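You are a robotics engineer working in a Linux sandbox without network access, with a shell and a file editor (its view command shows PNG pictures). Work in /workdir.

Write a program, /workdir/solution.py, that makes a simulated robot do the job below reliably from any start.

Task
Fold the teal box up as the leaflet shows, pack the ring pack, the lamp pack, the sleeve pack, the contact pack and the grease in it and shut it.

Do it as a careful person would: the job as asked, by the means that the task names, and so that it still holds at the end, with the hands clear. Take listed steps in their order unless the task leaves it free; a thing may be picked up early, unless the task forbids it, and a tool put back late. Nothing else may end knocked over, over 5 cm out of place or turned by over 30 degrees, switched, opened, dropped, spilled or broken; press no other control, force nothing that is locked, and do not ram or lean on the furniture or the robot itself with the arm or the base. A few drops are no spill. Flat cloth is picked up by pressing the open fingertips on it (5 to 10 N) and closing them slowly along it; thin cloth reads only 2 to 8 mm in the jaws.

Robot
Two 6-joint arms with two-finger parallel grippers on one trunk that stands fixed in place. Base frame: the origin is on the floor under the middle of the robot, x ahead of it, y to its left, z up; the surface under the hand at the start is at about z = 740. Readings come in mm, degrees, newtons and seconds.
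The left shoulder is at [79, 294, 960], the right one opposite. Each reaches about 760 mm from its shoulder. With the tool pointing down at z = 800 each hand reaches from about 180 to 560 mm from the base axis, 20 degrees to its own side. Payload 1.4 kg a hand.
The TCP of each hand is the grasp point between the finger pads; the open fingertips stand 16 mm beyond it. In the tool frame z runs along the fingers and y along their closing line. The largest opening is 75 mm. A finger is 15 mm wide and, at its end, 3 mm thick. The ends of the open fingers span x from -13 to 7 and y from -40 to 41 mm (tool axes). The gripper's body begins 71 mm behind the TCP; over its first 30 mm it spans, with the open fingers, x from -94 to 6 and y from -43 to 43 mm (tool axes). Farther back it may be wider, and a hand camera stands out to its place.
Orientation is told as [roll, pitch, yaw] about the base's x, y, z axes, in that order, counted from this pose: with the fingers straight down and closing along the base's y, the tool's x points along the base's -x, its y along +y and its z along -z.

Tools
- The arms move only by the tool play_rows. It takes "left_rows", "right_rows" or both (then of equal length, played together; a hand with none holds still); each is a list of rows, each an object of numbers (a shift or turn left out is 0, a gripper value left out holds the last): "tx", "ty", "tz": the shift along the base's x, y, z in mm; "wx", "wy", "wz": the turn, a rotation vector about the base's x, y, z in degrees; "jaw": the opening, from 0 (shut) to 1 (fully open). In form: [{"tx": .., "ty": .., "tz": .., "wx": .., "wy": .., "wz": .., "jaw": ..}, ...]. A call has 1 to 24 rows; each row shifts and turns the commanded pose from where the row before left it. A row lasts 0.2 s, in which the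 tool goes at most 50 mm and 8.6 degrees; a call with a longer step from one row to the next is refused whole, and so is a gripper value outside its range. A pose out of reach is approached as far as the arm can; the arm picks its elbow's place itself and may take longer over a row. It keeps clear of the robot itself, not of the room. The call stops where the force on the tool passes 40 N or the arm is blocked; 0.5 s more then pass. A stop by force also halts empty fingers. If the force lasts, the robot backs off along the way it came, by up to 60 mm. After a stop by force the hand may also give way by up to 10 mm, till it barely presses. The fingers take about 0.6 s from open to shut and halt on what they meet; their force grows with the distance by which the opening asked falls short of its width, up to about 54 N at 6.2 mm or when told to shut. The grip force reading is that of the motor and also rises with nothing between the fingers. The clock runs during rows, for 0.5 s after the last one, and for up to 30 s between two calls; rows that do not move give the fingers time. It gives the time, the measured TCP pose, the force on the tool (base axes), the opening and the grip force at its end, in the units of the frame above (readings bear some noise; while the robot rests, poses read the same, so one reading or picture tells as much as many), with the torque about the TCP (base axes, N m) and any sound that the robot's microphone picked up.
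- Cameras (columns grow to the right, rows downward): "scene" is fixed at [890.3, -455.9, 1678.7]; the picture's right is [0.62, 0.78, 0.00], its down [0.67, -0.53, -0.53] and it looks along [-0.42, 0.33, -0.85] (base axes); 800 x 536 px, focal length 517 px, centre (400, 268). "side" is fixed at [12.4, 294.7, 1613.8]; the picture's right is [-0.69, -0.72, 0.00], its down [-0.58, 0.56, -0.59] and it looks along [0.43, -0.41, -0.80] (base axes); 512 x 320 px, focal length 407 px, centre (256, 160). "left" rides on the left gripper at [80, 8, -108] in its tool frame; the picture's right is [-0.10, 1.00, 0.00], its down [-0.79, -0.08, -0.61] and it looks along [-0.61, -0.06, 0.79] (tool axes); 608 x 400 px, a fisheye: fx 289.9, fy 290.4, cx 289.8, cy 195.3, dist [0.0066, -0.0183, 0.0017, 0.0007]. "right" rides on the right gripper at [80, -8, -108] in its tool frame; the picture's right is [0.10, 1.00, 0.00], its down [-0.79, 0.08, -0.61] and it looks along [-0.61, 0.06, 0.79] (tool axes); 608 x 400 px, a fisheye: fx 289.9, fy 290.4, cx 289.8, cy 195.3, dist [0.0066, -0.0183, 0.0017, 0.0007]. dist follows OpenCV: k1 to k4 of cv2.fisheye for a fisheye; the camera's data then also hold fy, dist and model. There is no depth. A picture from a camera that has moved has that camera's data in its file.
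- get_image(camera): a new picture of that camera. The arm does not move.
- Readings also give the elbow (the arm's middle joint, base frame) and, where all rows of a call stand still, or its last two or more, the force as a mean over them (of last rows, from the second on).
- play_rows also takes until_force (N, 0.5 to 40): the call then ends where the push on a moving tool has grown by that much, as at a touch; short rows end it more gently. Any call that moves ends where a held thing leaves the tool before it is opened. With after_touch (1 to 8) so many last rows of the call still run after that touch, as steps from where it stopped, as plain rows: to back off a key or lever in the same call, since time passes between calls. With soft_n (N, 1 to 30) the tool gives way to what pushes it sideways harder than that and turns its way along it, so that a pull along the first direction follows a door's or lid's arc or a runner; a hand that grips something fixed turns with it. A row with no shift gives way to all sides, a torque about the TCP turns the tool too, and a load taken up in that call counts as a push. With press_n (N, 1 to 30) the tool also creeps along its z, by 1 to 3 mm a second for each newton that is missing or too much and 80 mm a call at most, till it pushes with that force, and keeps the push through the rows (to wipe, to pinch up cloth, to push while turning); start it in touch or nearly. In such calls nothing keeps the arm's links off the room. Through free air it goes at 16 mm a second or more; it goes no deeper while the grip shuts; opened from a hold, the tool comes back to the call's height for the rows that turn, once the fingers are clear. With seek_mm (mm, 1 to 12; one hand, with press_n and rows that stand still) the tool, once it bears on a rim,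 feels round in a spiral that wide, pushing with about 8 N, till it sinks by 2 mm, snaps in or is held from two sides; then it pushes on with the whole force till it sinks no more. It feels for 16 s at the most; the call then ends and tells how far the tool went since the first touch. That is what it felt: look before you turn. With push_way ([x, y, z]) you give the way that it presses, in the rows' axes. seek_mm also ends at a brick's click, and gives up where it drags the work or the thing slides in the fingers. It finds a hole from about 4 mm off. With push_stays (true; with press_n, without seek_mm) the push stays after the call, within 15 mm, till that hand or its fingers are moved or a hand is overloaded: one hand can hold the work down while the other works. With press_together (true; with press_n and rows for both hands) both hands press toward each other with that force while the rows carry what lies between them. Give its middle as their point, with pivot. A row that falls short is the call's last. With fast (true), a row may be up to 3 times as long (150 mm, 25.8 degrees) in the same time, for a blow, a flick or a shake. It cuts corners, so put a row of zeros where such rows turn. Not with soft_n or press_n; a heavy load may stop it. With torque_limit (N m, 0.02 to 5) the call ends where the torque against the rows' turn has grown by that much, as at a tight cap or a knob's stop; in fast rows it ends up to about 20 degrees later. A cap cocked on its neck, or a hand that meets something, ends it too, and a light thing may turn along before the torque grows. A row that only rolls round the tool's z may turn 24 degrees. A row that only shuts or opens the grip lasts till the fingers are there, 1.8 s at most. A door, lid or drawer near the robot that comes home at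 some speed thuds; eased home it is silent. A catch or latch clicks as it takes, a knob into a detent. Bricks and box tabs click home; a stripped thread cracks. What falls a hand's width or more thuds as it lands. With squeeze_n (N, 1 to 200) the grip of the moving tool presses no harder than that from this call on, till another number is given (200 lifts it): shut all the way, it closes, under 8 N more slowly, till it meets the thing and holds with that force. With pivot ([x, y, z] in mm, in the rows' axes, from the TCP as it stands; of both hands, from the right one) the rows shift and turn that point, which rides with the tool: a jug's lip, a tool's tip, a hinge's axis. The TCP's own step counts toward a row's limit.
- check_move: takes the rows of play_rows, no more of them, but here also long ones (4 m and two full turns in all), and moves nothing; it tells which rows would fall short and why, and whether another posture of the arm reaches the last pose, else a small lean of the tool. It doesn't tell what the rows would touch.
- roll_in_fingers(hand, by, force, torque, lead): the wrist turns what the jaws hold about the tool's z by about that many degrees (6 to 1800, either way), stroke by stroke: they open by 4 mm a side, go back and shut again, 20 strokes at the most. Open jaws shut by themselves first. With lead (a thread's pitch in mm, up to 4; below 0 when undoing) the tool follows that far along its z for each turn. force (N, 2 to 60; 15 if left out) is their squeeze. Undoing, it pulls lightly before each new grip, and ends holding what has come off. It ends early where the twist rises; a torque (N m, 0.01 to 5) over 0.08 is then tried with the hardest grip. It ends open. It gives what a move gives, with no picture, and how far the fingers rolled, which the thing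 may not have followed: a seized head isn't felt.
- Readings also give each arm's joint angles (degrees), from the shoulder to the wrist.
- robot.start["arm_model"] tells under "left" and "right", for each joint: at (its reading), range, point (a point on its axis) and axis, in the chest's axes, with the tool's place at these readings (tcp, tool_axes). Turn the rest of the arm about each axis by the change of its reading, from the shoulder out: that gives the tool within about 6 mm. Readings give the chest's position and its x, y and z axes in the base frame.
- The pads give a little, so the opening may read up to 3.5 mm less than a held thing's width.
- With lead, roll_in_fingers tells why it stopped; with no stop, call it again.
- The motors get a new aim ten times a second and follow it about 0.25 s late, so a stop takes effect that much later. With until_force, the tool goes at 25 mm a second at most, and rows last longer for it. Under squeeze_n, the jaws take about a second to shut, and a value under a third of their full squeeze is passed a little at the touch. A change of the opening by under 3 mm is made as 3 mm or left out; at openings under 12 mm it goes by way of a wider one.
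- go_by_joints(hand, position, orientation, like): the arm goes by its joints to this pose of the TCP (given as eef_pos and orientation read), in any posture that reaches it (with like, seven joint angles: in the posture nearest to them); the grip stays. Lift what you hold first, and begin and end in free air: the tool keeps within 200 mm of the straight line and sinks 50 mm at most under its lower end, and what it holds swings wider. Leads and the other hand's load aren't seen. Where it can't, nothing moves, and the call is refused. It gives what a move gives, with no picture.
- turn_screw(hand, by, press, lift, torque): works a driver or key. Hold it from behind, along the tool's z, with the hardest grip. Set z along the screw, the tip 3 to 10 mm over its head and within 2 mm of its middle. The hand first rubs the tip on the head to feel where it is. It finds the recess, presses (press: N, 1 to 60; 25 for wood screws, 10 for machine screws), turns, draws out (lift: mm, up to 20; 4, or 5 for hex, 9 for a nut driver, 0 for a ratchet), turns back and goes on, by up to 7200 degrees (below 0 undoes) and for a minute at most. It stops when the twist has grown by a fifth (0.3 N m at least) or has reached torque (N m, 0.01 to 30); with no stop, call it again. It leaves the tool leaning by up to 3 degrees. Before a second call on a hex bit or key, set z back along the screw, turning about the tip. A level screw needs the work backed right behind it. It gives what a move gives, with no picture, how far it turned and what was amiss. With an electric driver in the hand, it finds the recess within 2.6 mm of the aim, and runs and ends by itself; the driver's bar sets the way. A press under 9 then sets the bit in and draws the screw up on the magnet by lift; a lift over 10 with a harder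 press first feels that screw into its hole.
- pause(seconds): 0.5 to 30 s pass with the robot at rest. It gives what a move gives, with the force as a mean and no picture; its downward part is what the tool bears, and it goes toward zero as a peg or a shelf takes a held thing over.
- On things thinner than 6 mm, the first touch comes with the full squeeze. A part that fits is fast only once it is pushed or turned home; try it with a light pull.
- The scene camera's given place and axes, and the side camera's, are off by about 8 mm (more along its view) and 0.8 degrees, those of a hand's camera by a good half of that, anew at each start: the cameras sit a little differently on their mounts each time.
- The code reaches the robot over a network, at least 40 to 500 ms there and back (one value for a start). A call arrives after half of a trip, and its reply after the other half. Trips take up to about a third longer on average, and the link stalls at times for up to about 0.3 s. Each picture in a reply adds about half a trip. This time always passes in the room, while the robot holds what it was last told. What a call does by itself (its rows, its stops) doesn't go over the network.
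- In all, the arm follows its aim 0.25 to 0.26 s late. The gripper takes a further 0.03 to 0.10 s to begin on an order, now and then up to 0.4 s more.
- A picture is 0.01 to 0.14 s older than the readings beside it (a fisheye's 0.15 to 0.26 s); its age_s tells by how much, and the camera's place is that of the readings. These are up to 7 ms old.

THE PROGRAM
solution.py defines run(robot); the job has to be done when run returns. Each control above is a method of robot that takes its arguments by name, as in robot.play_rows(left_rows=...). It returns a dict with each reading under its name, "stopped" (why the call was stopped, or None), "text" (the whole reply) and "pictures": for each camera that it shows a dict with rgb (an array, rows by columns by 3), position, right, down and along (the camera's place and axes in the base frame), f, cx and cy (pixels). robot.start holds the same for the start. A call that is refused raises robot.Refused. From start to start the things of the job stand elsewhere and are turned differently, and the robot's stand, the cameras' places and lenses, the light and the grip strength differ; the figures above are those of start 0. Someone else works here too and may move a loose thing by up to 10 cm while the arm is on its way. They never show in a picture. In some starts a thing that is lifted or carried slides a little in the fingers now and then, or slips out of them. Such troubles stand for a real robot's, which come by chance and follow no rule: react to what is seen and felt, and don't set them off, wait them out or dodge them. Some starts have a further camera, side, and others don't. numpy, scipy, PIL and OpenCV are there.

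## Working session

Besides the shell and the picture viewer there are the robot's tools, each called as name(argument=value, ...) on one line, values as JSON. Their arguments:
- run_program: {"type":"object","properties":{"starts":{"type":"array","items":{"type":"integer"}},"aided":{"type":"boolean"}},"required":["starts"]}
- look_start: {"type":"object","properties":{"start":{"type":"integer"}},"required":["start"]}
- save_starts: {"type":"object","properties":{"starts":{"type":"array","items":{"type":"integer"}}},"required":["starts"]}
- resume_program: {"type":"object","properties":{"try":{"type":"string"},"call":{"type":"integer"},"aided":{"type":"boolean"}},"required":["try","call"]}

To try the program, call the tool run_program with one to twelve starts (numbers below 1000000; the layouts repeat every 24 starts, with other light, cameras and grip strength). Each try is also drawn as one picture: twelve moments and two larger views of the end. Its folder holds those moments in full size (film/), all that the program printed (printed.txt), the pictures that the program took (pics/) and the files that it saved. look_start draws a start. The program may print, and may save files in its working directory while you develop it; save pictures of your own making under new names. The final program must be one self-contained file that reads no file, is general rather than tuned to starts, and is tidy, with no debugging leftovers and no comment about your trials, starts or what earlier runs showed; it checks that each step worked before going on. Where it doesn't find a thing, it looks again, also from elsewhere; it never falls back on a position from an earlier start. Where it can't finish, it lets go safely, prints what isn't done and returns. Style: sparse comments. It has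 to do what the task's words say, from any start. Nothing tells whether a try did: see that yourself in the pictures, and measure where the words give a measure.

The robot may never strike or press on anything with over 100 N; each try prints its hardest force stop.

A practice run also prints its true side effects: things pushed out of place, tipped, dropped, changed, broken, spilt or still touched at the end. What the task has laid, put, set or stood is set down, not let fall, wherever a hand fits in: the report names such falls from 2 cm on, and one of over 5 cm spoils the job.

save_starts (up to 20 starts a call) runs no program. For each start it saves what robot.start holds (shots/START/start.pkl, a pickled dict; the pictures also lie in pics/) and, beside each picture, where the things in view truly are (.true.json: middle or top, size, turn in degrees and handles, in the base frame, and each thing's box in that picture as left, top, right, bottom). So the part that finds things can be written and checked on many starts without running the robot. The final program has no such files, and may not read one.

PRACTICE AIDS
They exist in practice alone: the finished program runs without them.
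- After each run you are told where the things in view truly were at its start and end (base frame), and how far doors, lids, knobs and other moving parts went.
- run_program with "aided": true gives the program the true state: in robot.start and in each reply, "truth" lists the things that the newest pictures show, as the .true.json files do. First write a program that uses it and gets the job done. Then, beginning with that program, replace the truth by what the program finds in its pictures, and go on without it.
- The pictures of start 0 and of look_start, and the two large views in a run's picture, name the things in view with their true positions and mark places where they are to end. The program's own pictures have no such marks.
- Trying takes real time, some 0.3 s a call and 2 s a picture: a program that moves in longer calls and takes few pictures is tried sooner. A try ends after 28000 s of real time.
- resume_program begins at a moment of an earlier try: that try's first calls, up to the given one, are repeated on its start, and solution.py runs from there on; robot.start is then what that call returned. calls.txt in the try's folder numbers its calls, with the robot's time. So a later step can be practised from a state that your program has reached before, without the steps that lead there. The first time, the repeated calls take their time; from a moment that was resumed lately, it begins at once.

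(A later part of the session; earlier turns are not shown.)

```bash
cd /workdir; cat src/e_goods.py
```

```text
# ---------------------------------------------------------------- the goods

CELL = 5
GRID = np.stack(np.meshgrid(np.arange(120, 800, CELL), np.arange(-650, 560, CELL), TABLE, indexing="ij"), -1)[:, :, 0]
SKIN = np.array([*HULL, (-92, -45, -52), (-92, 45, -52), (-45, -45, -31), (-45, 45, -31), (60, 0, -90), (-44, 0, -71),
                 *((x, y, z) for x, y in ((-13, 0), (-44, 31), (-44, -31)) for z in (-130, -200))]) - TIP
BENCH = (436, -200, 190)   # where the blank is folded: x, y, yaw
PACKING = (397, -27, 207)  # where the tray is packed and shut
NEEDED = [(BENCH, -210, -225, 170, 360), (BENCH, -150, -260, 110, 0), (BENCH, -80, -330, 40, 0),
          ((460, -43, 141), -110, -105, 125, 0), (PACKING, -110, -130, 110, 0)]


def cells(P):
    return (P[..., 1::-1] - GRID[0, 0, 1::-1]) / CELL


def oblong(place, x0, y0, x1, y1):
    return np.array([(x, y, 0) for x in (x0, x1) for y in (y0, y1)]) @ turn(Z, place[2]).T + (*place[:2], TABLE)


def region(*corners):
    mask = np.zeros(GRID.shape[:2], np.uint8)
    cv2.fillConvexPoly(mask, cv2.convexHull(np.round(cells(np.concatenate(corners))).astype(np.int32)), 1)
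    return mask > 0


def clearance(mask):
    return ndimage.distance_transform_edt(~mask) * CELL


class Goods(Hands):
    """Knows where the goods lie and where the table is bare; the left hand carries them."""

    def survey(self):
        self.goods, self.packed = {}, set()
        pictures = self.robot.start["pictures"]
        views = [View(pictures[h], h, self.arms[h]) for h in HANDS]
        self.discover_blank(itertools.chain((View(pictures[k]) for k in ("scene", "side") if k in pictures), views[::-1]))
        x, y = self.state[BOX][:2]
        left, right = np.clip(y + 330, 90, 220), np.clip(y - 100, -420, -260)
        for (lx, lz, lR), (rx, rz, rR) in (
                ((330, 940, tool(-15, -6)), (x - 170, 930, tool(0))),
                ((400, 900, tool(-80, 12, -70)), (x - 60, 960, tool(85, 10))),
                ((420, 960, tool(0, 14)), (x - 120, 900, tool(-70, 15, 20))),
                ((500, 930, tool(30, 30, -20)), (x - 40, 930, tool(10, 28, 20)))):
            self.fly(left=[self.placed(vec(lx, left, lz), lR, 75)] + [Way()] * 2,
                     right=[self.placed(vec(max(rx, 330), right, rz), rR, 75)] + [Way()] * 2)
            for h in HANDS:
                views.append(self.view(h))
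                self.fit(views[-1], rough=len(views) < 7)
        for view in views[:2]:
            self.fit(view, rough=True)
        for name in GOODS:
            if not self.find(name, views):
                self.hunt(name)
        self.chart(views)
        self.park("right")

    def discover_blank(self, views):
        if any(self.discover(view) for view in views):
            return
        for y in (-200, -350):
            self.fly(right=[self.placed(vec(400, y, 990), tool(0, 10), 75), Way(), Way()])
            if self.discover(self.view("right")):
                return
        raise Trouble("the flat box was not found")

    def find(self, name, views, z=TABLE, worst=4.5):
        found = [(misfit + np.linalg.norm(pose[0] - (x, y, z)) / 150, x, y, yaw)
                 for view in views for pose in [self.camera(view)] for misfit, x, y, yaw in view.spot(name, pose, z)
                 if misfit < worst and 170 < x < 770 and -450 < y < 480]
        if found:
            self.goods[name] = vec(*min(found)[1:])
        return bool(found)

    def hunt(self, name):
        self.rise("left")
        places = [self.goods[name][:2]] if name in self.goods else []
        for worst in (4.5, 9):
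            for x, y in places + [(400, 150), (580, 100), (400, -40), (560, 280)]:
                self.fly(left=[Way(jaw=75)] + self.above("left", self.local(vec(x, y, TABLE))))
                if self.find(name, [self.view("left")], worst=worst):
                    return
        raise Trouble(f"the {name} was not found")

    def footprint(self, name):
        length, width = GOODS[name][:2]
        return region(oblong(self.goods[name], -length / 2, -width / 2, length / 2, width / 2))

    def chart(self, views):
        """Where the table is bare, where something tall stands, and where its near edge runs."""
        bare, thing = np.zeros((2, *GRID.shape[:2]), bool)
        for view in views:
            pose = self.camera(view)
            uv = view.project(GRID, pose)
            near = view.inside(uv) & (np.linalg.norm(GRID - pose[0], axis=-1) < 560)
            grain = cv2.blur(abs(cv2.Laplacian(cv2.GaussianBlur(view.val, (0, 0), 1), -1)), (5, 5))
            plain = view.ground & (grain < .012 * view.light) & (abs(view.sat - np.median(view.sat[view.ground])) < .09)
            bare |= near & (sample(plain * 1.0, uv) > .5)
            thing |= near & (sample((view.sat > .45) * (view.val > .35 * view.light) * 1.0, uv) > .3)
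        known = clearance(np.any([self.footprint(name) for name in GOODS], 0)) < 30
        known |= clearance(region(self.folded(np.r_[self.state, np.zeros(9 + len(NAMES))])[0])) < 15
        ys = np.arange(-350, 250, 5.0)

        def step(slope, x0):
            inner, outer = (sample(bare * 1.0, cells(np.c_[x0 + slope * ys + d, ys])) for d in (10, -3))
            return (inner - outer).sum()

        self.edge = max(itertools.product(np.arange(-.4, .41, .02), range(160, 350, 2)), key=lambda line: step(*line))
        depth = GRID[..., 0] - np.polyval(self.edge, GRID[..., 1])
        self.bare = ndimage.binary_closing((bare & ~thing) | known, iterations=1) & (depth > 0)
        solid = ndimage.binary_opening(~bare & ~known & (depth > 60), np.ones((7, 7)))
        self.tall = clearance(solid) < 15

    def relief(self, without):
        others = [self.footprint(name) for name in GOODS if name != without and name not in self.packed]
        low = clearance(np.any(others, 0)) < 10 if others else 0
        tray = region(oblong(self.state[BOX], -110, -95, 110, 95)) * (self.angles["front"] > 45)
        return np.maximum(np.maximum(self.tall * 105.0, tray * 60.0), low * 24.0)

    def grip_room(self, relief, x, y, body, pitch):
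        p, R = vec(x, y, TABLE + 7), tool(body, pitch, body)
        skin = SKIN @ R.T + p
        over = (skin[:, 2] - TABLE - sample(relief, cells(skin))).min()
        return min(max(over, -9) / 3 + 3, self.ease("left", self.placed(p, R), self.placed(p + Z * 75, R)))

    def grips(self, name, pitches):
        """For each lean of the hand, the best (room, bearing of its body) to take the thing across its width."""
        relief, (x, y, yaw) = self.relief(name), self.goods[name]
        bodies = ([(0, a) for a in range(-120, 121, 20)] if name == "grease" else
                  [(abs(skew) / 5, wrap(yaw + end + skew)) for end in (0, 180) for skew in (0, 13, -13, 26, -26)])
        return {pitch: max((self.grip_room(relief, x, y, body, pitch) - cost, body) for cost, body in bodies) for pitch in pitches}

    def fetch(self, name):
        """Draws a thing that lies out of reach nearer, under the fingertips."""
        height, (x, y, _) = GOODS[name][2], self.goods[name]
        p = self.local(vec(x, y, TABLE + height))
        a = self.radial("left", p)[0]
        p, q = p - heading(a) * 3, p - heading(a) * 85

        def ways(body, tilt):
            return [Way(point, tool(a + body, tilt, a), 0, at=TIP) for point in (p + Z * 45, p, q)]

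        self.fly(left=ways(*self.easiest("left", ways, lambda body, tilt: tilt / 8, (90, -90), range(32, 63, 5)))[:1])
        pull = -heading(a) * 3 - Z * 6
        self.go(left=landing(p) + [Way(p, force=-Z * 6), Way(p, force=pull), Way(q, force=pull), Way(force=-Z * 6),
                                   Way(q + Z * 10), Way(q + Z * 90)], step=14)
        self.goods[name][:2] = self.world(q)[:2]
        self.hunt(name)

    def take_up(self, name, pitches):
        """Grips the thing and gives the hand's lean and turn. None where it can't be had with such a lean."""
        width = GOODS[name][1]
        for _ in range(7):
            room, pitch, body = max((min(room, 6) - abs(pitch - 14) / 10, pitch, body)
                                    for pitch, (room, body) in self.grips(name, pitches).items())
            if room < -2.5:
                return None
            was, R = self.goods[name], tool(body, pitch, body)
            p = vec(*was[:2], TABLE)
            self.fly(left=[self.placed(p + Z * 90, R, 75)])
            self.go(left=[self.placed(p + Z * 60, R), self.placed(p + Z * 38, R), Way(), Way()], step=25)
            if not self.find(name, [self.view("left")]):
                self.hunt(name)
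                continue
            now = self.goods[name]
            if np.linalg.norm((now - was)[:2]) > 14 or (name != "grease" and abs(wrap(2 * (now - was)[2])) > 24):
                self.rise("left")
                continue
            p = vec(*now[:2], TABLE)
            self.go(left=[self.placed(p + Z * 30, R)])
            self.trim("left")
            self.go(left=[self.placed(p + Z * 16, R), self.placed(p + Z * 7, R), Way()], step=12)
            if abs(self.shut_jaws("left", 20) - width + 1) < 5:
                return pitch, body
            self.go(left=[Way(jaw=75)] * 3 + [self.placed(p + Z * 90, R)], squeeze_n=200)
            self.hunt(name)
        raise Trouble(f"the {name} could not be picked up")

    def carry_to(self, name, p, R, over):
        """Takes what the hand holds to p on the table or in the box, `over` mm above them, and lets it go there."""
        width, grip = GOODS[name][1], self.tip("left")
        try:
            self.go(left=[Way(grip + Z * (over + 8))], step=25)
            p = p + Z * grip[2]
            self.fly(left=[self.placed(p + Z * (over + 4), R)])
            self.go(left=[self.placed(p + Z * 26, R)], step=20)
            self.trim("left")
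            self.go(left=[self.placed(p + Z * 8, R), self.placed(p - Z * 2, R), Way()], step=12)
        except Trouble:
            if self.opening("left") > width - 9:
                raise
        held = self.opening("left") > width - 9
        here = self.tip("left")
        self.go(left=[Way(jaw=width + 9 if held else None)] * 3 + [Way(here + Z * 25), Way(here + Z * 95)], step=25, squeeze_n=200)
        self.goods[name] = vec(*self.world(here)[:2], bearing(R[:, 1]) + 90)
        return held

    def spot_for(self, name, taken, pitch):
        """A bare place out of the way, and the hand's turn and lean there."""
        others = np.any([self.footprint(other) for other in GOODS if other != name], 0)
        free = np.minimum(np.minimum(clearance(~self.bare | others), clearance(self.tall)), clearance(taken) + 14)
        reach = np.linalg.norm((GRID - self.arms["left"].base)[..., :2], axis=-1)
        way = np.linalg.norm(GRID[..., :2] - self.goods[name][:2], axis=-1)
        merit = np.minimum(free, 58) - np.maximum(reach - 545, 0) / 3 - way / 60 - 99 * (free < 38)
        merit -= np.maximum(GRID[..., 1] - 200, 0) / 12
        relief, found = self.relief(name), []
        for _ in range(8):
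            cell = np.unravel_index(np.argmax(merit), merit.shape)
            x, y, _ = GRID[cell]
            a = bearing(GRID[cell] - self.arms["left"].base)
            found += [(min(self.grip_room(relief, x, y, a + off, lean), 6) + merit[cell] / 3 - abs(off) / 30 - abs(lean - pitch) / 7
                       - max(lean - 28, 0) / 5, x, y, a + off, lean)
                      for off in (0, 35, -35, 70, -70) for lean in (pitch, pitch - 7, pitch + 7, pitch - 14, pitch + 14)]
            merit[np.linalg.norm(GRID - GRID[cell], axis=-1) < 45] -= 99
        return max(found)[1:]

    def set_aside(self, name, taken):
        for _ in range(4):
            if grip := self.take_up(name, range(-7, 43, 7)):
                x, y, body, pitch = self.spot_for(name, taken, grip[0])
                across = region(np.array([self.goods[name], (x, y, 0)]))
                over = 100 if (across & self.tall).any() else 34
                if self.carry_to(name, vec(x, y, TABLE), tool(body, pitch, body), over):
                    return
                self.hunt(name)
            else:
                self.fetch(name)
        raise Trouble(f"the {name} could not be put aside")

    def clear_bench(self):
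        """Puts aside whatever lies where the blank will be slid and folded."""
        taken = np.any([region(oblong(*patch)) for patch in NEEDED], 0)
        for share in np.linspace(0, 1, 6):
            place = self.state[BOX] + share * np.r_[(BENCH - self.state[BOX])[:2], self.offset(*BENCH)[1]]
            taken |= region(oblong(place, -165, -155, 165, 300), oblong(place, -108, -212, 108, 360))
        for name in sorted(GOODS, key=lambda name: -self.goods[name][1]):
            if (self.footprint(name) & taken).any():
                self.set_aside(name, taken)

    def pack(self, name):
        for _ in range(5):
            self.look("left", 0, -40)
            if not self.take_up(name, range(0, 36, 7)):
                self.set_aside(name, region(oblong(self.state[BOX], -125, -115, 125, 380)))
                continue
            slot = vec(*GOODS[name][4], CARD)

            def ways(pitch):
                return [Way(slot + Z * up, tool(90, pitch, 90), at=TIP) for up in (5, 80)]

            lean = np.degrees(np.arccos(-self.want["left"].R[2, 2]))
            pitch, = self.easiest("left", ways, lambda pitch: abs(pitch - lean) / 7, (7, 14, 21))
            self.carry_to(name, self.world(slot), self.axes @ tool(90, pitch, 90), 78)
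            self.fly(left=[Way(jaw=75)] + self.above("left", slot))
            if not self.find(name, [self.view("left")], TABLE + CARD, 7):
                self.hunt(name)
            x, y, _ = self.local(vec(*self.goods[name][:2], TABLE))
            if abs(x) < 95 and abs(y) < 75:
                self.packed.add(name)
                return
        raise Trouble(f"the {name} could not be packed")
```

```bash
cd /workdir; cat src/f_fold.py
```

```text
# ---------------------------------------------------------------- folding

def ear_way(s, splay, ramp, side, ear, jaw=None):
    """The left hand on a front ear, with the blank's front end raised to a ramp."""
    T, S = turn(X, -ramp), turn(Y, -s * side) @ turn(X, -ear)
    p = vec(0, 139, 1.5) + T @ (vec(s * 101.5, -222, 0) + S @ vec(s * 33, -39, 0))
    return Way(p, T @ S @ turn(Z, -s * splay) @ np.array([-s * X, s * Z, Y]).T, jaw, at=TIP)


def side_way(angle, press=0):
    S = turn(Y, 90 - angle)
    return Way(vec(101.5, 35, 1.5) + S @ Z * 28, S @ astride(0, -90, 0, -20), force=-Z * press, at=TIP)


def rolling_way(front, inner, r, roll, pitch, jaw, push):
    """The left hand's inner finger on the inner wall, r from its crease."""
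    def along(a):
        return turn(X, -a) @ -Y

    normal = along(front + inner + 90)
    p = vec(22, -86.8, 1.5) + along(front) * 52.9 + along(front + min(inner, 90)) * 6.8 + along(front + inner) * r
    return Way(p - normal * 1.5, astride(270, -90, roll, pitch), jaw, normal * push, finger(-1, jaw))


def wall_way(x, pitch):
    return Way(vec(x, -83.3, 26), astride(270, -90, 0, pitch), at=TIP)


def tipped(way, roll, nose):
    """The waypoint, carried along as the tray is tipped on its side's edge and on its front edge."""
    T, O = turn(Y, roll) @ turn(X, nose), vec(103 * np.sign(roll), -88, 0)
    return Way(O + T @ (way.point - O), T @ way.R, way.jaw, way.force, way.at)


def lid_way(back, lid, tilt, along, x, off=5, force=None):
    """The right hand's fingertips on the lid's outside."""
    p = vec(0, 86.4, 1.5) + turn(X, back) @ Y * 52.8 + turn(X, back + lid) @ vec(x, along, -off)
    return Way(p, astride(np.interp(lid, (12, 54), (15, 55)), 90, -tilt, 0), force=force, at=TIP)


class Folder(Goods):
    # -------- the flat blank

    def bring(self, x, y, yaw):
        """Slides the blank under the fingertips of both hands."""
        for attempt in range(6):
            shift, spin = self.offset(x, y, yaw)
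            if np.linalg.norm(shift) < 7 + 2 * attempt and abs(spin) < 2.5 + attempt / 2:
                return
            n = int(np.linalg.norm(shift) / 20 + abs(spin) / 5) + 2
            paths = {h: [turn(Z, spin * k) @ p + shift * k for k in np.linspace(0, 1.2, n + 1)]
                     for h, p in (("left", vec(70, -170, 3)), ("right", vec(-50, 130, 3)))}
            self.rise(*HANDS)
            self.fly(**{h: [Way(P[0] + Z * 90, self.lean(h, P[0]), 0, at=TIP)] for h, P in paths.items()})
            self.go(**{h: landing(P[0]) + [Way(P[0], force=-Z * 9)]
                       + [Way(b, self.lean(h, b), force=unit(b - a) * 5 - Z * 9) for a, b in zip(P, P[1:])]
                       + [Way(force=-Z * 9), Way(), Way(P[-1] + Z * 25), Way(P[-1] + Z * 100)] for h, P in paths.items()})
            self.put(x, y, yaw)
            self.look("right", 0, 160, 16 + np.linalg.norm(shift) / 6 + abs(spin) / 2)
            self.look("left", 0, -120, 0)
        raise Trouble("the blank could not be slid into place")

    def crack(self, s):
        """One fingertip holds the side down while the other takes its front ear up a little."""
        edge = vec(124 * s, -152.5, -1.5)

        def posture(body, roll, pitch, jaw, press, y):
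            return Way(vec(edge[0], y, 0), astride(270, body, roll, pitch), None, -Z * press, finger(np.sign(body), jaw))

        body, low = self.easiest("right", lambda body, pitch: [posture(body, -8, pitch, 75, 0, -71), posture(body, 15, pitch, 70, 18, -58)],
                                 lambda body, pitch: abs(pitch) * .3 + (body > 0), (90, -90), range(-24, 25, 4))
        top, high = self.easiest("right", lambda top, pitch: [posture(body, top, pitch, 55, 11, -63)],
                                 lambda top, pitch: abs(pitch - low) * .1 + (50 - top) * .4, (50, 42), range(-16, 17, 4))
        inner = np.sign(body)

        def way(roll, span, jaw, press):
            R = astride(270, body, roll, np.interp(roll, (15, top), (low, high)))
            return Way(pin, R, jaw, (Y * .1 - Z) * press, finger(inner, span))

        self.fly(right=[Way(edge + Z * 95, astride(270, body, -8, low), 75, at=finger(-inner, 75))])
        self.go(right=landing(edge) + [Way(edge + Y * k, force=Y * 2 - Z * 3) for k in (0, 6, 12, 17)])
        pin = self.tip("right", finger(inner, 75)) * [1, 1, 0] + Z * 3
        self.go(right=[way(-4, 75, 75, 6), way(-4, 75, 75, 20)], step=25)
        self.go(right=[way(-4, 72, 0, 20)] * 5, squeeze_n=8)
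        span, roll = self.opening("right"), -4
        if span > 45:
            with contextlib.suppress(Trouble):
                self.go(right=[way(roll := a, np.interp(a, (-4, top), (span, span - 14)), 0, np.interp(a, (15, top), (20, 11)))
                               for a in np.linspace(-4, top, 10)[1:]])
        self.go(right=[way(roll, w, 75, 3) for w in np.linspace(self.opening("right"), 75, 4)[1:]]
                + [Way(pin + Z * 25), Way(pin + Z * 110, way(15, 0, 0, 0).R)], squeeze_n=200)
        self.measure("right", END[s] + " front ear", 15, 12, 90 * s, -70, 8)

    def twist(self, s):
        """The left hand takes the ear by its faces, lifts the blank's front end and turns the side up."""
        ear = END[s] + " front ear"
        for _ in range(5):
            if self.angles[ear] < 12:
                self.park("left")
                self.rise("right")
                self.crack(s)
        if self.angles[ear] < 8:
            raise Trouble(f"the {ear} stays flat")
        self.hold("right", vec(0, 200, 3), 24)
        self.look("left", 60 * s, -110)
        splay, = self.easiest("left", lambda splay: [ear_way(s, splay, *at) for at in ((0, 0, 30), (22, 0, 0), (22, 60, 0), (22, 115, 0))],
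                              lambda splay: abs(splay - 4) / 5, range(-8, 21, 4))
        grip = ear_way(s, splay, 0, 0, 30, 34)
        self.fly(left=[Way(grip.point + vec(0, -60, 60), grip.R, 34, at=TIP)])
        self.go(left=[Way(grip.point + vec(0, -58, 22)), Way(grip.point + vec(0, -42, 8))], step=12)
        self.trim("left")
        self.go(left=[Way(grip.point + vec(0, -30, 3)), grip], step=10)
        self.expect(ear, 10, 12)
        self.pinch("left", ear)
        self.go(left=[ear_way(s, splay, 22 * k, 0, 30 * (1 - k)) for k in (.3, .6, 1)]
                + [ear_way(s, splay, 22, a, 0) for a in (*range(15, 106, 15), 115, 115, 100, 80, 62)], step=30)
        rest = ear_way(s, splay, 22, 62, 0)
        self.go(left=[Way(jaw=22)] * 3 + [backed(rest, 35, 22), Way(backed(rest, 35, 22).point + Z * 50)])
        self.measure("left", END[s] + " side", 60, 25, 60 * s, -60, 8)

    def lay(self, name, along, press, dwell):
        """The right hand lays a standing flap right over, so that it springs back to upright."""
        O, out = crease(name)
        O, e = O + Y * along, heading(out)
        start = O + e * 45 + Z * 30
        body, roll, pitch = self.easiest(
            "right", lambda *how: [Way(p, astride(out, *how), at=TIP) for p in (start, start + Z * 60, O - e * 50)],
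            lambda body, roll, pitch: (abs(roll + 10) + abs(pitch)) / 10, (90, -90), range(-30, 31, 10), range(-30, 31, 10))
        self.fly(right=[Way(start + Z * 65, astride(out, body, roll, pitch), 0, at=TIP)])
        self.go(right=[Way(start), Way(O + e * 15 + Z * 30)], step=15)
        extra = self.urge("right", Way(O - e * 15 + Z * 30, force=-e * 2.5 - Z), -e, 0, 3, 30)
        extra = self.urge("right", Way(O - e * 28 + Z * 21, force=-e * 3 - Z * 3), -e, extra, 3, 30)
        self.go(right=[Way(O - e * (29 + extra * k) + Z * z, force=-e * f - Z * 5) for z, k, f in ((15, .8, 2.2), (10, .6, 1.4), (6, .4, .7))]
                + [Way(force=-Z * press)] * dwell, step=6)
        self.go(right=[Way(O + e * x + Z * z) for x, z in ((-20, 25), (10, 38), (35, 50), (35, 100))], step=20)

    def set_side(self, s):
        self.hold("left", vec(0, -170, 3), 24)
        self.look("right", 60 * s, 40)
        self.lay(END[s] + " side", 0, 11, 4)
        self.expect(END[s] + " front ear", 5, 10)
        self.measure("right", END[s] + " side", 88, 15, 60 * s, 40, 6)

    def sweep(self, h, s, t, first, last):
        """Shut fingertips, low on the ear, swing it round the side's end."""
        O = vec(s * 101.5, t * 83, 16)

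        def point(a, off):
            return O + turn(Z, s * t * a) @ vec(s * off, t * 39, 0)

        def slant(a, p):
            toward = 180 + t * 90 + s * t * np.interp(a, (0, 170), (-15, 25))
            return self.easiest(h, lambda body, tilt: [Way(p, tool(body, tilt, body), at=TIP)],
                                lambda body, tilt: abs(body - toward) * .12 + abs(tilt - 40) * .2,
                                range(110 + t * 90, 251 + t * 90, 10), (26, 33, 40, 46))

        start, ends = point(first, 34), (first, 90, last)
        slants = np.array([slant(first, start), slant(90, point(90, 5)), slant(last, point(last, 5))])
        ways = []
        for a in (*range(first, last - 5, 15), last):
            body, tilt = (np.interp(a, ends, column) for column in slants.T)
            ways.append(Way(point(a, 5), tool(body, tilt, body), force=unit(point(a, 0) - point(a, 5)) * np.interp(a, (130, 174), (1.5, 3))))
        self.fly(**{h: [Way(start + Z * 80, ways[0].R, 0, at=TIP)]})
        self.go(**{h: [Way(start + Z * 10), Way(start)] + ways + [Way(force=ways[-1].force)] * 4}, step=20)
        self.go(**{h: [Way(O + vec(-s * x, -t * y, z)) for x, y, z in ((40, 36, 0), (75, 25, 0), (75, 25, 85))]}, step=25)

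    def fold_ear(self, s, t):
        h = "right" if t > 0 else "left"
        if t > 0:
            self.hold("left", vec(0, -170, 3), 24)
        else:
            self.hold("right", vec(0, 62, 3), 24, tool(200, 24, 235))
        name = END[s] + (" back ear" if t > 0 else " front ear")
        self.sweep(h, s, t, 0, 158)
        self.measure(h, name, 80, 35, 60 * s, 110 * t, 6)

    def roll_front(self):
        """The right hand keeps the near side upright while the left rolls the front wall over the ears."""
        self.rise(*HANDS)
        self.look("right", 40, 40)
        grip, R = side_way(self.angles["near side"]), astride(270, -90, -56, 0)
        self.fly(right=[backed(grip, 75, 45)], left=[Way(vec(22, -250, 110), R, 0, at=TIP)])
        self.go(right=[grip], left=[Way(vec(22, -240, 45))], step=20)
        self.pinch("right", "near side")
        if self.angles["front"] < 25:
            O, T = vec(-60, 330, 0), rotvec(unit(vec(-1, -.3, 0)) * 4.5)
            self.go(right=[Way(O + T @ (grip.point - O), T @ grip.R)], step=8)
        self.go(left=[Way(vec(22, -215, 12)), Way(vec(22, -180, 10))], step=15)
        self.go(right=[grip, side_way(self.angles["near side"], 16)], left=[Way(vec(22, -178, 20))], step=8)
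        for name, angle in (("front", 50), ("rim", 45), ("inner", 30)):
            self.expect(name, angle, 35)
        self.go(left=[rolling_way(front, inner, 33, roll, pitch, 0, 1.5) for front, inner, roll, pitch in (
            (20, 8, -56, 0), (30, 8, -52, 0), (40, 8, -48, 0), (50, 10, -44, -2), (62, 12, -40, -5), (74, 14, -34, -8))], step=15)
        self.go(right=[side_way(92, 16)] * 2, step=8)
        self.go(left=[rolling_way(*row) for row in (
            (87, 18, 36, -28, -11, 15, 2), (90, 32, 36, -24, -14, 30, 3), (90, 46, 36, -21, -15, 45, 3.5), (90, 60, 36, -18, -16, 58, 3.5),
            (90, 75, 38, -15, -24, 50, 4), (90, 90, 38, -12, -24, 50, 4), (90, 105, 38, -10, -24, 52, 4))], step=15)
        self.go(left=[Way(vec(22, -70, z), astride(270, -90, roll, -24), 52, -Z * press, TIP)
                      for z, roll, press in ((45, -8, 4), (34, -6, 5), (20, -4, 6), (8, -4, 7), (8, -4, 7), (8, -4, 7))], step=10)
        self.go(left=[Way(vec(22, -74, 9), jaw=36), Way(vec(22, -78, 9), jaw=24), Way()], step=10)
        self.go(left=[Way(vec(22, -83, 9), jaw=0)] * 4, squeeze_n=200)
        closed = 6 < self.opening("left") < 12
        self.go(left=[Way(jaw=40)] * 3 + [Way(vec(22, -83, 115))], right=[Way(), Way(jaw=35), Way(), Way(), Way(vec(101, 60, 115))])
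        if closed:
            for name, angle in (("front", 90), ("rim", 75), ("inner", 105)):
                self.expect(name, angle, 12)
        for name in END.values():
            self.expect(name + " side", 90, 6)
            self.expect(name + " front ear", 90, 6)
        self.look("left", 0, -90, 8)

    def press_tabs(self):
        self.park("left")
        for x, press in ((30, 17), (0, 27), (55, 33), (-50, 33)):
            p = vec(x, -83, 57)
            if self.clicks < 2:
                def ways(tilt):
                    return [Way(p, tool(180, tilt, 180), force=-Z * press, at=TIP)]

                self.fly(right=[Way(p + Z * 50, ways(*self.easiest("right", ways, lambda tilt: tilt / 8, (4, 10, 16, 22)))[0].R, 0, at=TIP)])
                self.go(right=[Way(p + Z * 18)], step=15)
                self.trim("right")
                self.go(right=landing(p) + [Way(p, force=-Z * press)] * 4 + [Way(), Way(p + Z * 55)], step=12)
        self.park("right")

    # -------- the tray

    def take_wall(self):
        """The left hand grips the front wall, unless it does already."""
        if self.holding.get("left") != "wall":
            self.look("left", 0, -60)
            grip = wall_way(*self.easiest("left", lambda *how: [wall_way(*how), backed(wall_way(*how), 75, 44)],
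                                          lambda x, pitch: abs(x - 25) / 10 + abs(pitch + 12) / 4, (25, 45), (-12, -20, -27)))
            self.fly(left=[backed(grip, 80, 44)])
            self.go(left=[grip], step=20)
            self.pinch("left", "front wall")
            self.holding["left"] = "wall"
        return Way(self.local(self.want["left"].point), self.axes.T @ self.want["left"].R, at=TIP)

    def leave_wall(self):
        self.go(left=[Way(jaw=40)] * 3 + [Way(self.tip("left") + Z * 85)])
        del self.holding["left"]

    def move_tray(self, x, y, yaw):
        """Slides the tray by its front wall and keeps hold of it."""
        for _ in range(3):
            shift, spin = self.offset(x, y, yaw)
            if np.linalg.norm(shift) < 14 and abs(spin) < 5:
                break
            grip = self.take_wall()
            shift, spin = self.offset(x, y, yaw)
            n = int(np.linalg.norm(shift) / 25 + abs(spin) / 5) + 2
            ways = [Way(turn(Z, spin * k) @ grip.point + shift * k + Z * 3, turn(Z, spin * k) @ grip.R) for k in np.linspace(0, 1, n)[1:]]
            self.go(left=ways + [Way(ways[-1].point - Z * 3)], step=25)
            self.put(x, y, yaw)
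            if np.linalg.norm(grip.R[:, 2] - wall_way(25, -12).R[:, 2]) > .1:
                self.leave_wall()
            self.look("right", 0, 170, 12)
        return self.take_wall()

    def bend(self, name, place, first, last, pitch, most):
        """With the tray tipped so that the lid is in the air, the right hand turns one of its flaps up."""
        grip = self.move_tray(*place)
        O, out = crease(name)

        def face(angle, r=22, sag=0):
            u = turn(heading(out - 90), angle) @ heading(out)
            return Way(O + u * r - Z * sag, astride(out, 90, angle - 90, pitch), at=TIP)

        def attitude(k):
            return vec(*first) * (1 - k) + vec(*last) * k

        self.go(left=[tipped(grip, *attitude(0) * k) for k in (.25, .5, .75, 1)], step=20)
        start = Way(tipped(face(0, 30, 8), *first).point, tipped(face(38), *first).R, at=TIP)
        self.fly(right=[backed(start, 60, 64)])
        self.go(right=[backed(start, 30, 64), start], step=20)
        self.go(right=[Way(jaw=0)] * 2 + [tipped(face(38, sag=8), *first)] * 4, squeeze_n=200)
        self.expect(name, 30, 30)
        if self.opening("right") > 1.2:
            shares, rest = np.linspace(0, 1, (most - 38) // 7 + 1)[1:], .56 * most
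            self.go(right=[tipped(face(38 + (most - 38) * k, sag=8 * (1 - k)), *attitude(k)) for k in shares],
                    left=[tipped(grip, *attitude(k)) for k in shares])
            self.go(right=[tipped(face(a), *last) for a in np.linspace(most, rest, 10)[1:]] + [Way(jaw=30)] * 3
                    + [tipped(face(rest, 67), *last)])
            self.go(right=[Way(self.tip("right") + Z * 40)])
            self.go(left=[tipped(grip, *attitude(1) * k) for k in (.6, .3, 0)], step=20)
            self.expect(name, rest, 25)
        else:
            self.go(right=[Way(jaw=50)] * 2 + [backed(start, 70, 50)])
            self.go(left=[tipped(grip, *attitude(0) * k) for k in (.75, .5, .25, 0)], step=20)
        self.look("right", O[0] * .6, min(O[1], 260), 10)

    def set_back_ears(self):
        """With the sides locked, the back ears can be swept far enough to stay clear of the back wall."""
        self.move_tray(465, -90, 183)
        self.go(left=[Way(force=-Z * 10)])
        for s in (-1, 1):
            self.sweep("right", s, 1, 45, 174)
            self.expect(END[s] + " back ear", 92, 6)
        self.go(left=[Way()])

    def set_wing(self, s):
        if self.holding.get("left") != (10, 40, 3):
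            self.move_tray(465, -90, 183)
            self.park("right")
            self.leave_wall()
            self.hold("left", vec(10, 40, 3), 28)
            self.look("right", 0, 240, 6)
        self.lay(END[s] + " wing", -5, 9, 12)
        self.measure("right", END[s] + " wing", 95, 15, 60 * s, 240, 6)

    def slip_under_lid(self, y, z):
        p, u = vec(62, y, z), heading(195)
        self.fly(right=[Way(p - u * 65 + Z * 120, astride(15, 90, -52, 0), 0, at=TIP)])
        self.go(right=[Way(p - u * 65 + Z * 8), Way(p)], step=20)
        return p

    def raise_back(self):
        grip = self.move_tray(*PACKING)
        self.go(left=[tipped(grip, 0, nose) for nose in (4, 8, 12, 16, 19)], step=15)
        p = self.slip_under_lid(220, 16)
        self.go(left=[tipped(grip, 0, nose) for nose in (14, 8, 4, 0)] + [Way(force=-Z * 6)], right=[Way(p + Z * 25)], step=10)
        self.expect("back", 35, 25)
        self.expect("lid", 3, 8)
        self.go(right=[lid_way(back, back / 7, 52, 75, 55) for back in (25, 40, 55, 70, 82)]
                + [lid_way(90, 20, 52, 75, 55, force=-Y * 1.5)] + [Way(force=-Y * 1.5)] * 16, step=20)
        self.go(right=[lid_way(back, lid, 52, 100, 55, 22) for back, lid in ((75, 10), (55, 5), (42, 0))] + [Way(vec(150, 270, 150))],
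                left=[Way()], step=20)
        self.park("right")
        self.leave_wall()
        self.look("left", 0, 20, 8)

    def shut(self):
        """The left hand stops the tray, then tucks the flap in while the right brings the lid down."""
        self.look("left", 0, -40)
        nail = vec(-6, 0, 16)
        self.fly(left=[Way(vec(10, -125, 120), tool(90, 52, 90), 70, at=nail)])
        self.go(left=[Way(vec(10, -110, 46)), Way(vec(10, -88, 46))], step=15)
        self.slip_under_lid(230, 25)
        self.expect("back", 60, 30)
        self.expect("lid", 50, 35)
        self.go(right=[lid_way(back, back / 7, 52, along, x) for back, along, x in ((28, 100, 55), (42, 105, 55), (56, 115, 45), (70, 125, 35))], step=20)
        self.go(right=[lid_way(82, 12, 50, 130, 25), lid_way(88, 24, 46, 130, 15)], left=[Way(force=Y)], step=20)
        self.go(right=[lid_way(88, 36, 42, 125, 12, 3), lid_way(88, 48, 38, 115, 12, 3)], step=15)
        self.go(left=[Way(vec(10, -130, 50)), Way(vec(10, -125, 76), tool(90, 40, 90))], step=20)
        self.go(right=[lid_way(90, 58, 36, 105, 12, 2, -Z)], step=10)
        extra = self.urge("right", lid_way(90, 66, 34, 95, 12, 2, -Z * 1.5), -Z, 0, 2)
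        self.go(left=[Way(vec(10, -90, 77))], step=10)
        self.urge("left", Way(vec(10, -68, 77), force=Y * 2), Y, 0, 2)
        self.urge("right", lid_way(90, 79, 32, 95, 12, 2, -Z * 2.5), -Z, extra, 2)
        self.go(left=[Way(vec(10, -100, 80)), Way(vec(10, -140, 100))], step=15)
        self.go(right=[lid_way(90, 90, 30, 95, 12, 1.5, -Z * 7)], step=8)
        self.go(right=[Way(force=-Z * 12)] * 20, step=10)
        self.go(right=[Way(), Way(self.tip("right") + Z * 10), Way(self.tip("right") + Z * 110)], step=15)
        self.park("right")
        for name in ("back", "lid", "flap", "near wing", "far wing"):
            self.expect(name, 90, 20 if name in ("back", "lid") else 5)
        self.look("left", 0, 0, 10)
```

```bash
cd /workdir; cat src/g_job.py dev/build.py dev/m.py dev/s5.py dev/t.py dev/stub.py dev/mont.py
```

```text
# ---------------------------------------------------------------- the job

class Job(Folder):
    def let_go(self):
        """Opens whatever grips, draws the hands back along their fingers and takes them away."""
        self.holding.clear()
        for h in HANDS:
            with contextlib.suppress(Trouble):
                self.resync(h)
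                jaw = min(self.opening(h) + 25, 75) if self.opening(h) > 1 else None
                here = Way(self.tip(h), self.axes.T @ self.want[h].R, at=TIP)
                self.go(**{h: [Way(jaw=jaw)] * 3 + [backed(here, 35, jaw), Way(backed(here, 35, jaw).point + Z * 60)]},
                        step=20, squeeze_n=200)
        for h in HANDS:
            with contextlib.suppress(Trouble):
                self.park(h)

    def persist(self, what, step, done=None, tries=3):
        """Repeats a step till it shows as done. Without a check, getting through it is enough."""
        self.doing = what
        for _ in range(tries):
            try:
                step()
                if done is None or done():
                    return
            except Trouble as trouble:
                print(f"{what}: {trouble}")
                self.let_go()
                self.look("left", 0, -60, 20)
                self.look("right", 0, 140, 0)
                if done and done():
                    return
        raise Trouble("it failed every time")

    def stands(self, name, least):
        return lambda: self.angles[name] > least

    def fold_tray(self):
        for s, x in ((1, max(BENCH[0], np.polyval(self.edge, -70) + 170)), (-1, BENCH[0])):
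            self.persist("sliding the blank into place", lambda: self.bring(x, *BENCH[1:]))
            self.persist(f"raising the {END[s]} side", lambda: self.twist(s), self.stands(END[s] + " side", 42), 4)
        for s in END:
            self.persist(f"creasing the {END[s]} side", lambda: self.set_side(s), self.stands(END[s] + " side", 80))
        for t, ear in ((1, " back ear"), (-1, " front ear")):
            for s in (-1, 1):
                self.persist(f"folding the {END[s]}{ear}", lambda: self.fold_ear(s, t), self.stands(END[s] + ear, 60))
        self.persist("rolling the front wall over", self.roll_front,
                     lambda: self.angles["front"] > 80 and self.angles["rim"] + self.angles["inner"] > 165)
        self.persist("pressing the tabs home", self.press_tabs, lambda: self.clicks >= 2, 2)

    def fold_lid(self):
        for name, *how in (("near wing", (421, -135, 193), (-19, 12), (11, 1), 0, 125),
                           ("flap", (437, -31, 164), (0, 20), (0, 2), 3, 134),
                           ("far wing", (460, -43, 141), (45, 0), (2, 7), 14, 135)):
            self.persist(f"bending the {name}", lambda: self.bend(name, *how), self.stands(name, 48))
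        self.persist("creasing the back ears", self.set_back_ears)
        for s in (-1, 1):
            self.persist(f"creasing the {END[s]} wing", lambda: self.set_wing(s), self.stands(END[s] + " wing", 84))
        self.persist("raising the back wall", self.raise_back, self.stands("back", 15))

    def work(self):
        self.doing = "finding the things"
        self.survey()
        self.persist("clearing the table", self.clear_bench)
        self.fold_tray()
        self.fold_lid()
        for name in GOODS:
            self.persist(f"packing the {name}", lambda: self.pack(name), tries=2)
        self.persist("shutting the lid", self.shut, lambda: self.angles["back"] + self.angles["lid"] > 172)
        self.park(*HANDS)


def run(robot):
    job = Job(robot)
    try:
        job.work()
    except (Trouble, robot.Refused) as trouble:
        with contextlib.suppress(robot.Refused):
            job.let_go()
        print(f"Not done: {job.doing} ({trouble}), and all that comes after it.")
"""dev: exec the src parts into one namespace and add logging"""
import glob,os,re,sys,pickle,time,inspect
def source(parts=None):
    return '\n\n'.join(open(f).read() for f in sorted(glob.glob('/workdir/src/[a-z]_*.py')) if parts is None or os.path.basename(f)[0] in parts)
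TN={'right front ear':('RFe','near front ear'),'left front ear':('LFe','far front ear'),'right back ear':('RBe','near back ear'),'left back ear':('LBe','far back ear'),'right side':('R','near side'),'left side':('L','far side'),'front wall':('F','front'),'wall top':('T','rim'),'inner wall':('I','inner'),'back wall':('B','back'),'lid':('Lid','lid'),'right lid wing':('Rw','near wing'),'left lid wing':('Lw','far wing'),'lid flap':('Flap','flap')}
SH={v[1]:v[0] for v in TN.values()}
SKIP=('play','go','fly','call','urge','shut_jaws','pinch','view','<lambda>','<genexpr>','<listcomp>')
def logged(Base,ns,HELP=False,RESUME=None,UNTIL=None):
    import numpy as np
    np.set_printoptions(precision=1,suppress=True,linewidth=200)
    wrap=ns['wrap']; BOX=ns['BOX']
    class G(Base):
        def __init__(s,robot):
            sys.stdout=open('out.txt','w',buffering=1); s.no=int(re.search(r'start(\d+)',os.getcwd()).group(1)); s.T={}; s.n=0; s.pics=[]; s.seen=[]; s.states={}; s.old={}; s.stepno=0; s.t0=time.time(); s.npic=0; s.skip=0
            if RESUME:
                run,s.skip=RESUME; s.robot=robot
                d=pickle.loads(pickle.load(open(glob.glob(f'/workdir/runs/{run}_*/states.pkl')[0] if len(run)==3 else f'/workdir/runs/{run}/states.pkl','rb'))[s.skip])
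                s.want={h:ns['Way']() for h in ns['HANDS']}; s.arms={h:ns['Arm'](h) for h in ns['HANDS']}
                for h,w in d.pop('want').items(): s.want[h].__dict__.update(w)
                for h,m in d.pop('arms').items(): s.arms[h].__dict__.update(m)
                s.__dict__.update(d); s.stepno=0
            else: super().__init__(robot)
        def survey(s):
            if not s.skip: super().survey(); print('edge',s.edge,'goods',{n[:2]:s.gerr(n) for n in s.goods}); pickle.dump((s.bare,s.tall,s.goods,s.edge),open('map.pkl','wb')); s.save()
        def gerr(s,n):
            if n not in s.T: return s.goods[n].round()
            t=s.T[n]; return np.r_[s.goods[n][:2]-t['centre'][:2],wrap(2*(s.goods[n][2]-t['yaw']))/2*(n!='grease')].round().astype(int)
        def find(s,name,views,*a,**k):
            r=super().find(name,views,*a,**k)
            if len(views)==1: print('  find',name,(s.goods[name].round(),s.gerr(name)) if r else 'NONE')
            return r
        def persist(s,what,*a,**k):
            s.stepno+=1
            if s.stepno<s.skip: return
            s.states[s.stepno]=pickle.dumps(dict({k:v for k,v in s.__dict__.items() if k not in('robot','pics','states','read','want','arms','skip','t0','npic')},want={h:w.__dict__ for h,w in s.want.items()},arms={h:m.__dict__ for h,m in s.arms.items()},read={k:v for k,v in s.read.items() if k!='pictures'}))
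            s.save()
            if UNTIL and (s.stepno>=UNTIL if isinstance(UNTIL,int) else UNTIL in what) or os.path.exists('stop'): raise StopIteration
            print(f"== {s.stepno} {what} after #{s.n} real {(time.time()-s.t0)/60:.0f}")
            return super().persist(what,*a,**k)
        def take(s,r):
            if 'truth' in r: s.seen=[t['name'] for t in r['truth']]
            for t in r.get('truth',[]): s.T[t['name']]=t
            return super().take(r)
        def true_angles(s): return {TN[n[9:]][1]:t['now'] for n,t in s.T.items() if n[9:] in TN and 'now' in t}
        def fit(s,view,rough=False):
            pre=pickle.dumps((s.state,s.cov,s.angles,s.doubt)); s.quality=(0,0)
            ok=super().fit(view,rough); b=s.T.get('teal box'); A=s.true_angles()
            s.pics.append(dict(pic={k:v for k,v in view.picture.items() if k!='rgb'},png=ns['cv2'].imencode('.png',view.picture['rgb'])[1],hand=view.hand,q=getattr(view,'q',None),pre=pre,rough=rough,n=s.n,box=b and (*b['centre'][:2],b['yaw']),A=A,T={n:s.T[n] for n in ns['GOODS'] if n in s.T}))
            o=f"  fit {view.hand} {'ok' if ok else 'BAD'} {s.quality[0]}/{s.quality[1]}"
            if b:
                e=np.r_[s.state[BOX][:2]-b['centre'][:2],wrap(s.state[32]-b['yaw'])]; bad={n:a for n,a in A.items() if abs(s.angles[n]-a)>7}
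                o+=f" e{e} "+' '.join(f"{SH[n]}:{s.angles[n]:.0f}/{a:.0f}" for n,a in bad.items())
                if HELP and s.stepno:
                    if not ok or np.hypot(*e[:2])>7 or abs(e[2])>2.5:
                        o+=' HELPED'; s.state,s.cov,_,_=pickle.loads(pre); s.cov[30:,:]=0; s.cov[:,30:]=0; s.cov[BOX,BOX]=np.diag([9,9,1.]); s.put(*b['centre'][:2],b['yaw']); ok=True
                        for h,m in s.arms.items(): m.errors=s.state[ns['SLOT'][h]].copy()
                    s.angles.update(bad)
            else: o+=f" {s.state[BOX]} "+' '.join(f"{SH[n]}:{a:.0f}" for n,a in s.angles.items() if n!='base' and abs(a-s.old.get(n,0))>5); s.old.update(s.angles)
            print(re.sub(r' +',' ',o).replace('[ ','[')); return ok
        def call(s,name,**a):
            if os.path.exists('halt'): raise StopIteration
            r=super().call(name,**a); s.n+=1
            if name=='get_image': return r
            ex=[l[:110] for l in r['text'].split('\n') if l and not re.match(r'(time|left_|right_|chest|left joints|right joints|stopped|taken)',l)]
            hs=[h for h in s.arms if h+'_rows' in a]
            f=sys._getframe(1)
            while f.f_code.co_name in SKIP: f=f.f_back
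            o=f"#{s.n} {f.f_code.co_name} t={s.read['time']:.0f} {'STOP '+r['stopped'] if r.get('stopped') else ''} {ex or ''}"
            for h in hs:
                w=s.want[h]; t=s.tip(h,w.at); o+=f" {h[0]}{t.round().astype(int)} e{(t-s.local(w.point)).round().astype(int)} F{(s.read[h+'_ft_force']@s.axes).round().astype(int)} o{s.read[h+'_opening']:.0f}/{s.read[h+'_finger_force']:.0f}"
            b=s.T.get('teal box')
            if b:
                d=f"{b['centre'][0]:.0f},{b['centre'][1]:.0f},{b['yaw']%360:.0f}"+(f" t{b['tilt']} z{b['centre'][2]:.0f}" if b['tilt'] or b['centre'][2]>742 else '')
                o+=' | '+(d if d!=s.old.get('box') else '')+' '; s.old['box']=d
                now={SH[n]:round(v) for n,v in s.true_angles().items()}
                now.update({n[:2]:'{:.0f},{:.0f},{:.0f}'.format(*s.T[n]['centre'])+(f"t{s.T[n]['tilt']}" if s.T[n]['tilt'] else '') for n in ns['GOODS'] if n in s.T})
                o+=' '.join(f"{k}={v}" for k,v in now.items() if v!=s.old.get(k,0)); s.old.update(now)
            print(re.sub(r' +',' ',o).replace('[ ','['),flush=True)
            return r
        def save(s): pickle.dump(s.pics,open('pics.pkl','wb')); pickle.dump(s.states,open('states.pkl','wb'))
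        def work(s):
            try: super().work(); print('DONE real',(time.time()-s.t0)/60)
            except StopIteration: print('HALTED')
            except ns['Trouble']: raise
            except Exception: import traceback; traceback.print_exc(file=sys.stdout)
            finally: s.save()
    return G
def make(**k):
    """writes a dev solution.py: frozen source + logging"""
    open('/workdir/solution.py','w').write(source()+f"\n\nimport sys; sys.path.insert(0,'/workdir/dev'); import build; Job=build.logged(Job,globals(),**{k!r})\n")
if __name__=='__main__':
    if sys.argv[1:]==['final']: open('/workdir/solution.py','w').write(source())
    else: make(**eval('dict('+','.join(sys.argv[1:])+')'))
import sys,glob,pickle,numpy as np,cv2
ims=[]
for d in sorted(glob.glob(f'/workdir/runs/{sys.argv[1]}_*')):
    bare,tall,goods,edge=pickle.load(open(d+'/map.pkl','rb')); im=np.zeros((*bare.shape,3),np.uint8); im[bare]=200; im[tall]=(0,0,200)
    for n,p in goods.items(): cv2.circle(im,(int((p[1]+650)/5),int((p[0]-120)/5)),4,(255,0,0),-1)
    im=cv2.resize(im[::-1,::-1],None,fx=2,fy=2,interpolation=0); cv2.putText(im,d[-7:],(5,20),0,.6,(0,255,255)); ims.append(im)
while len(ims)%3: ims.append(ims[0]*0)
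cv2.imwrite('/workdir/view/a.png',np.vstack([np.hstack(ims[i:i+3]) for i in range(0,len(ims),3)]))
from t import *; import util,io,contextlib
class H(G):
    def find(s,name,views,*a,**k):
        if name not in s.goods: t=s.T[name]; s.goods[name]=vec(*t['centre'][:2],t['yaw'])
        return True
    def view(s,h): return s.V[h]
    def discover(s,v): b=s.T['teal box']; s.put(*b['centre'][:2],b['yaw']); return True
    def take_up(s,name,p): s.w=GOODS[name][1]-1; r=super().take_up(name,p); s.log+=f" {name[:2]}{r and tuple(map(int,r))}"; return r
    def spot_for(s,*a): r=super().spot_for(*a); s.log+=f"->{tuple(map(int,r))}"; return r
    def opening(s,h): return s.w
for i in map(int,sys.argv[1:]):
    g=H(); g.doing=''; g.log=''; g.w=2; g.T=util.truth(i); S=util.start(i); g.lim=(1,14,-99); t=time.time()
    class R: start=S
    e=Eyes(R); g.V={h:View(S['pictures'][h],h,e.arms[h]) for h in HANDS}; g.robot.start['pictures']=S['pictures']
    b=g.T['teal box']; e.put(*b['centre'][:2],b['yaw']); e.cov[BOX,BOX]=np.eye(3)*.3; [e.fit(v,True) for v in g.V.values()]
    g.state[:30]=e.state[:30]
    for h in HANDS: g.arms[h].errors=e.arms[h].errors; g.resync(h)
    g.chart=lambda v:H.chart(g,list(g.V.values())); g.find0=g.find
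    try:
        g.survey(); g.clear_bench(); g.bring(*BENCH); g.put(*PACKING); g.angles['front']=90; g.log+='\n   '; g.park('right')
        for n in GOODS: g.pack(n)
    except Trouble as x: print(x)
    print(i,np.round(g.edge,2),g.log,f"{time.time()-t:.0f}s")
import build,geom,time,sys,pickle
exec(geom.src()); np.set_printoptions(precision=1,suppress=True)
G=geom.checked(Job,globals())
def new(cal='cal80'):
    g=G()
    for h,x in pickle.load(open(f'/workdir/dev/cache/{cal}.pkl','rb')).items(): g.arms[h].errors=x; g.state[SLOT[h]]=x; g.resync(h)
    g.doing=''; return g
if __name__=='__main__':
    for cal in sys.argv[1:] or ['cal80']:
        print(cal); g=new(cal); g.put(500,-250,170); t=time.time()
        g.fold_tray(); print(g.robot.t); g.fold_lid(); g.persist('shut',g.shut); print(g.robot.t,time.time()-t)
import sys; sys.path.insert(0,'/workdir/dev')
import build; exec(build.source('af'))
G=build.logged(Folder,globals())
def bring(g,goal,yaw):
    for i in range(3):
        g.true_frame(); d,a=g.offset(goal,yaw)
        if np.linalg.norm(d)<15 and abs(a)<4: break
        g.drag({'left':vec(70,-170,3),'right':vec(-50,130,3)},d,a)
    g.park('left')
def swing(g,*goals):
    for x,y,yaw in goals:
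        g.true_frame(); a=bearing(g.axes[:,0])%360
        P=(vec(-20,-120,3),vec(30,130,3)) if a<185 else (vec(-70,-100,3),vec(60,130,3))
        g.drag(dict(zip(HANDS,P)),*g.offset((x,y),yaw))
import sys,glob,os
from PIL import Image,ImageDraw
# usage: mont.py out cols width files...
out,cols,w=sys.argv[1],int(sys.argv[2]),int(sys.argv[3]); fs=sys.argv[4:]
h=int(w*0.665); rows=(len(fs)+cols-1)//cols
M=Image.new('RGB',(cols*w,rows*h))
for k,f in enumerate(fs):
    crop=None
    if '@' in f: f,c=f.split('@'); crop=tuple(map(int,c.split(',')))
    im=Image.open(f).convert('RGB')
    if crop: im=im.crop(crop)
    s=min(w/im.width,h/im.height); im=im.resize((int(im.width*s),int(im.height*s)),Image.LANCZOS)
    ImageDraw.Draw(im).text((3,3),f.split('/')[-3]+' '+os.path.basename(f)[:-4] if f.count('/')>1 else f,fill='yellow',stroke_width=1,stroke_fill='black')
    M.paste(im,((k%cols)*w,(k//cols)*h))
M.save('/workdir/view/'+out+'.png')
```

```bash
cd /workdir; python3 dev/m.py 066; ls runs/066_start6 runs/066_start6/pics | head -60; nproc; free -g
```

```text
runs/066_start6:
calls.txt
film
film.png
map.pkl
out.txt
pics
pics.pkl
printed.txt
solution.py
states.pkl

runs/066_start6/pics:
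000_left.json
000_left.png
000_right.json
000_right.png
000_scene.json
000_scene.png
000_side.json
000_side.png
002_left.json
002_left.png
003_right.json
003_right.png
006_left.json
006_left.png
007_right.json
007_right.png
010_left.json
010_left.png
011_right.json
011_right.png
013_left.json
013_left.png
014_right.json
014_right.png
020_left.json
020_left.png
035_left.json
035_left.png
050_left.json
050_left.png
065_left.json
065_left.png
079_left.json
079_left.png
095_right.json
095_right.png
2
               total        used        free      shared  buff/cache   available
Mem:               3           0           3           0           0           3
Swap:              0           0           0
```

View /workdir/view/a.png

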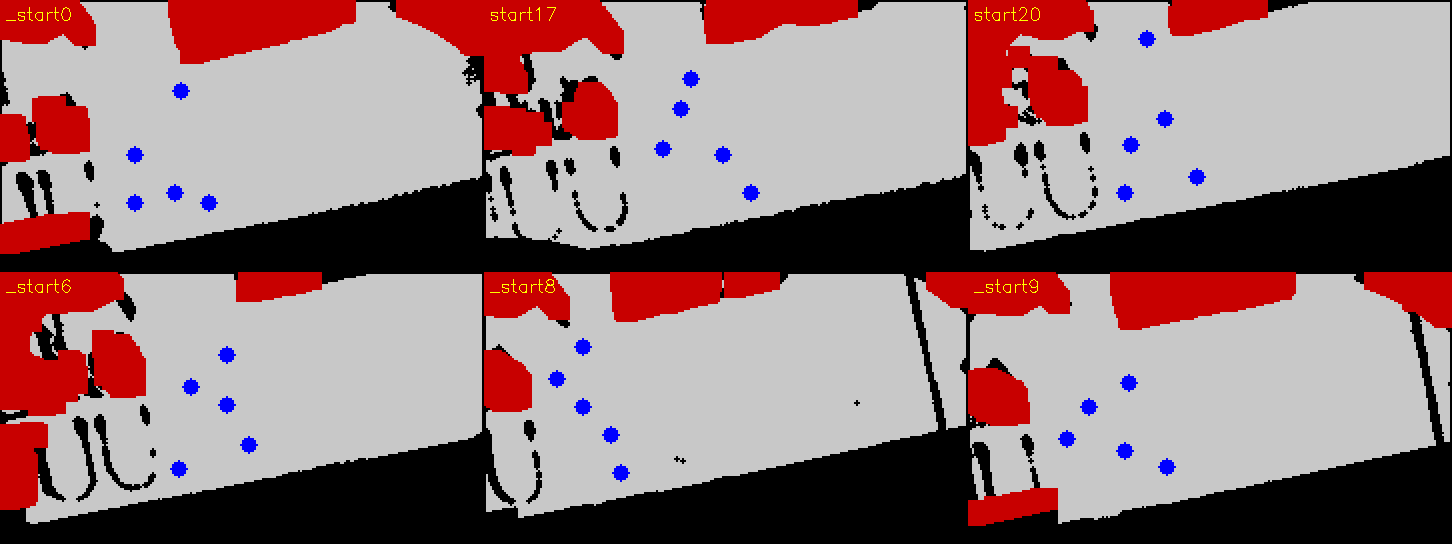

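```bash
cd /workdir; python3 dev/mont.py a 2 700 runs/066_start6/pics/000_scene.png runs/066_start6/pics/002_left.png runs/066_start6/pics/010_left.png runs/066_start6/pics/006_left.png
```

```text
(no output)
```

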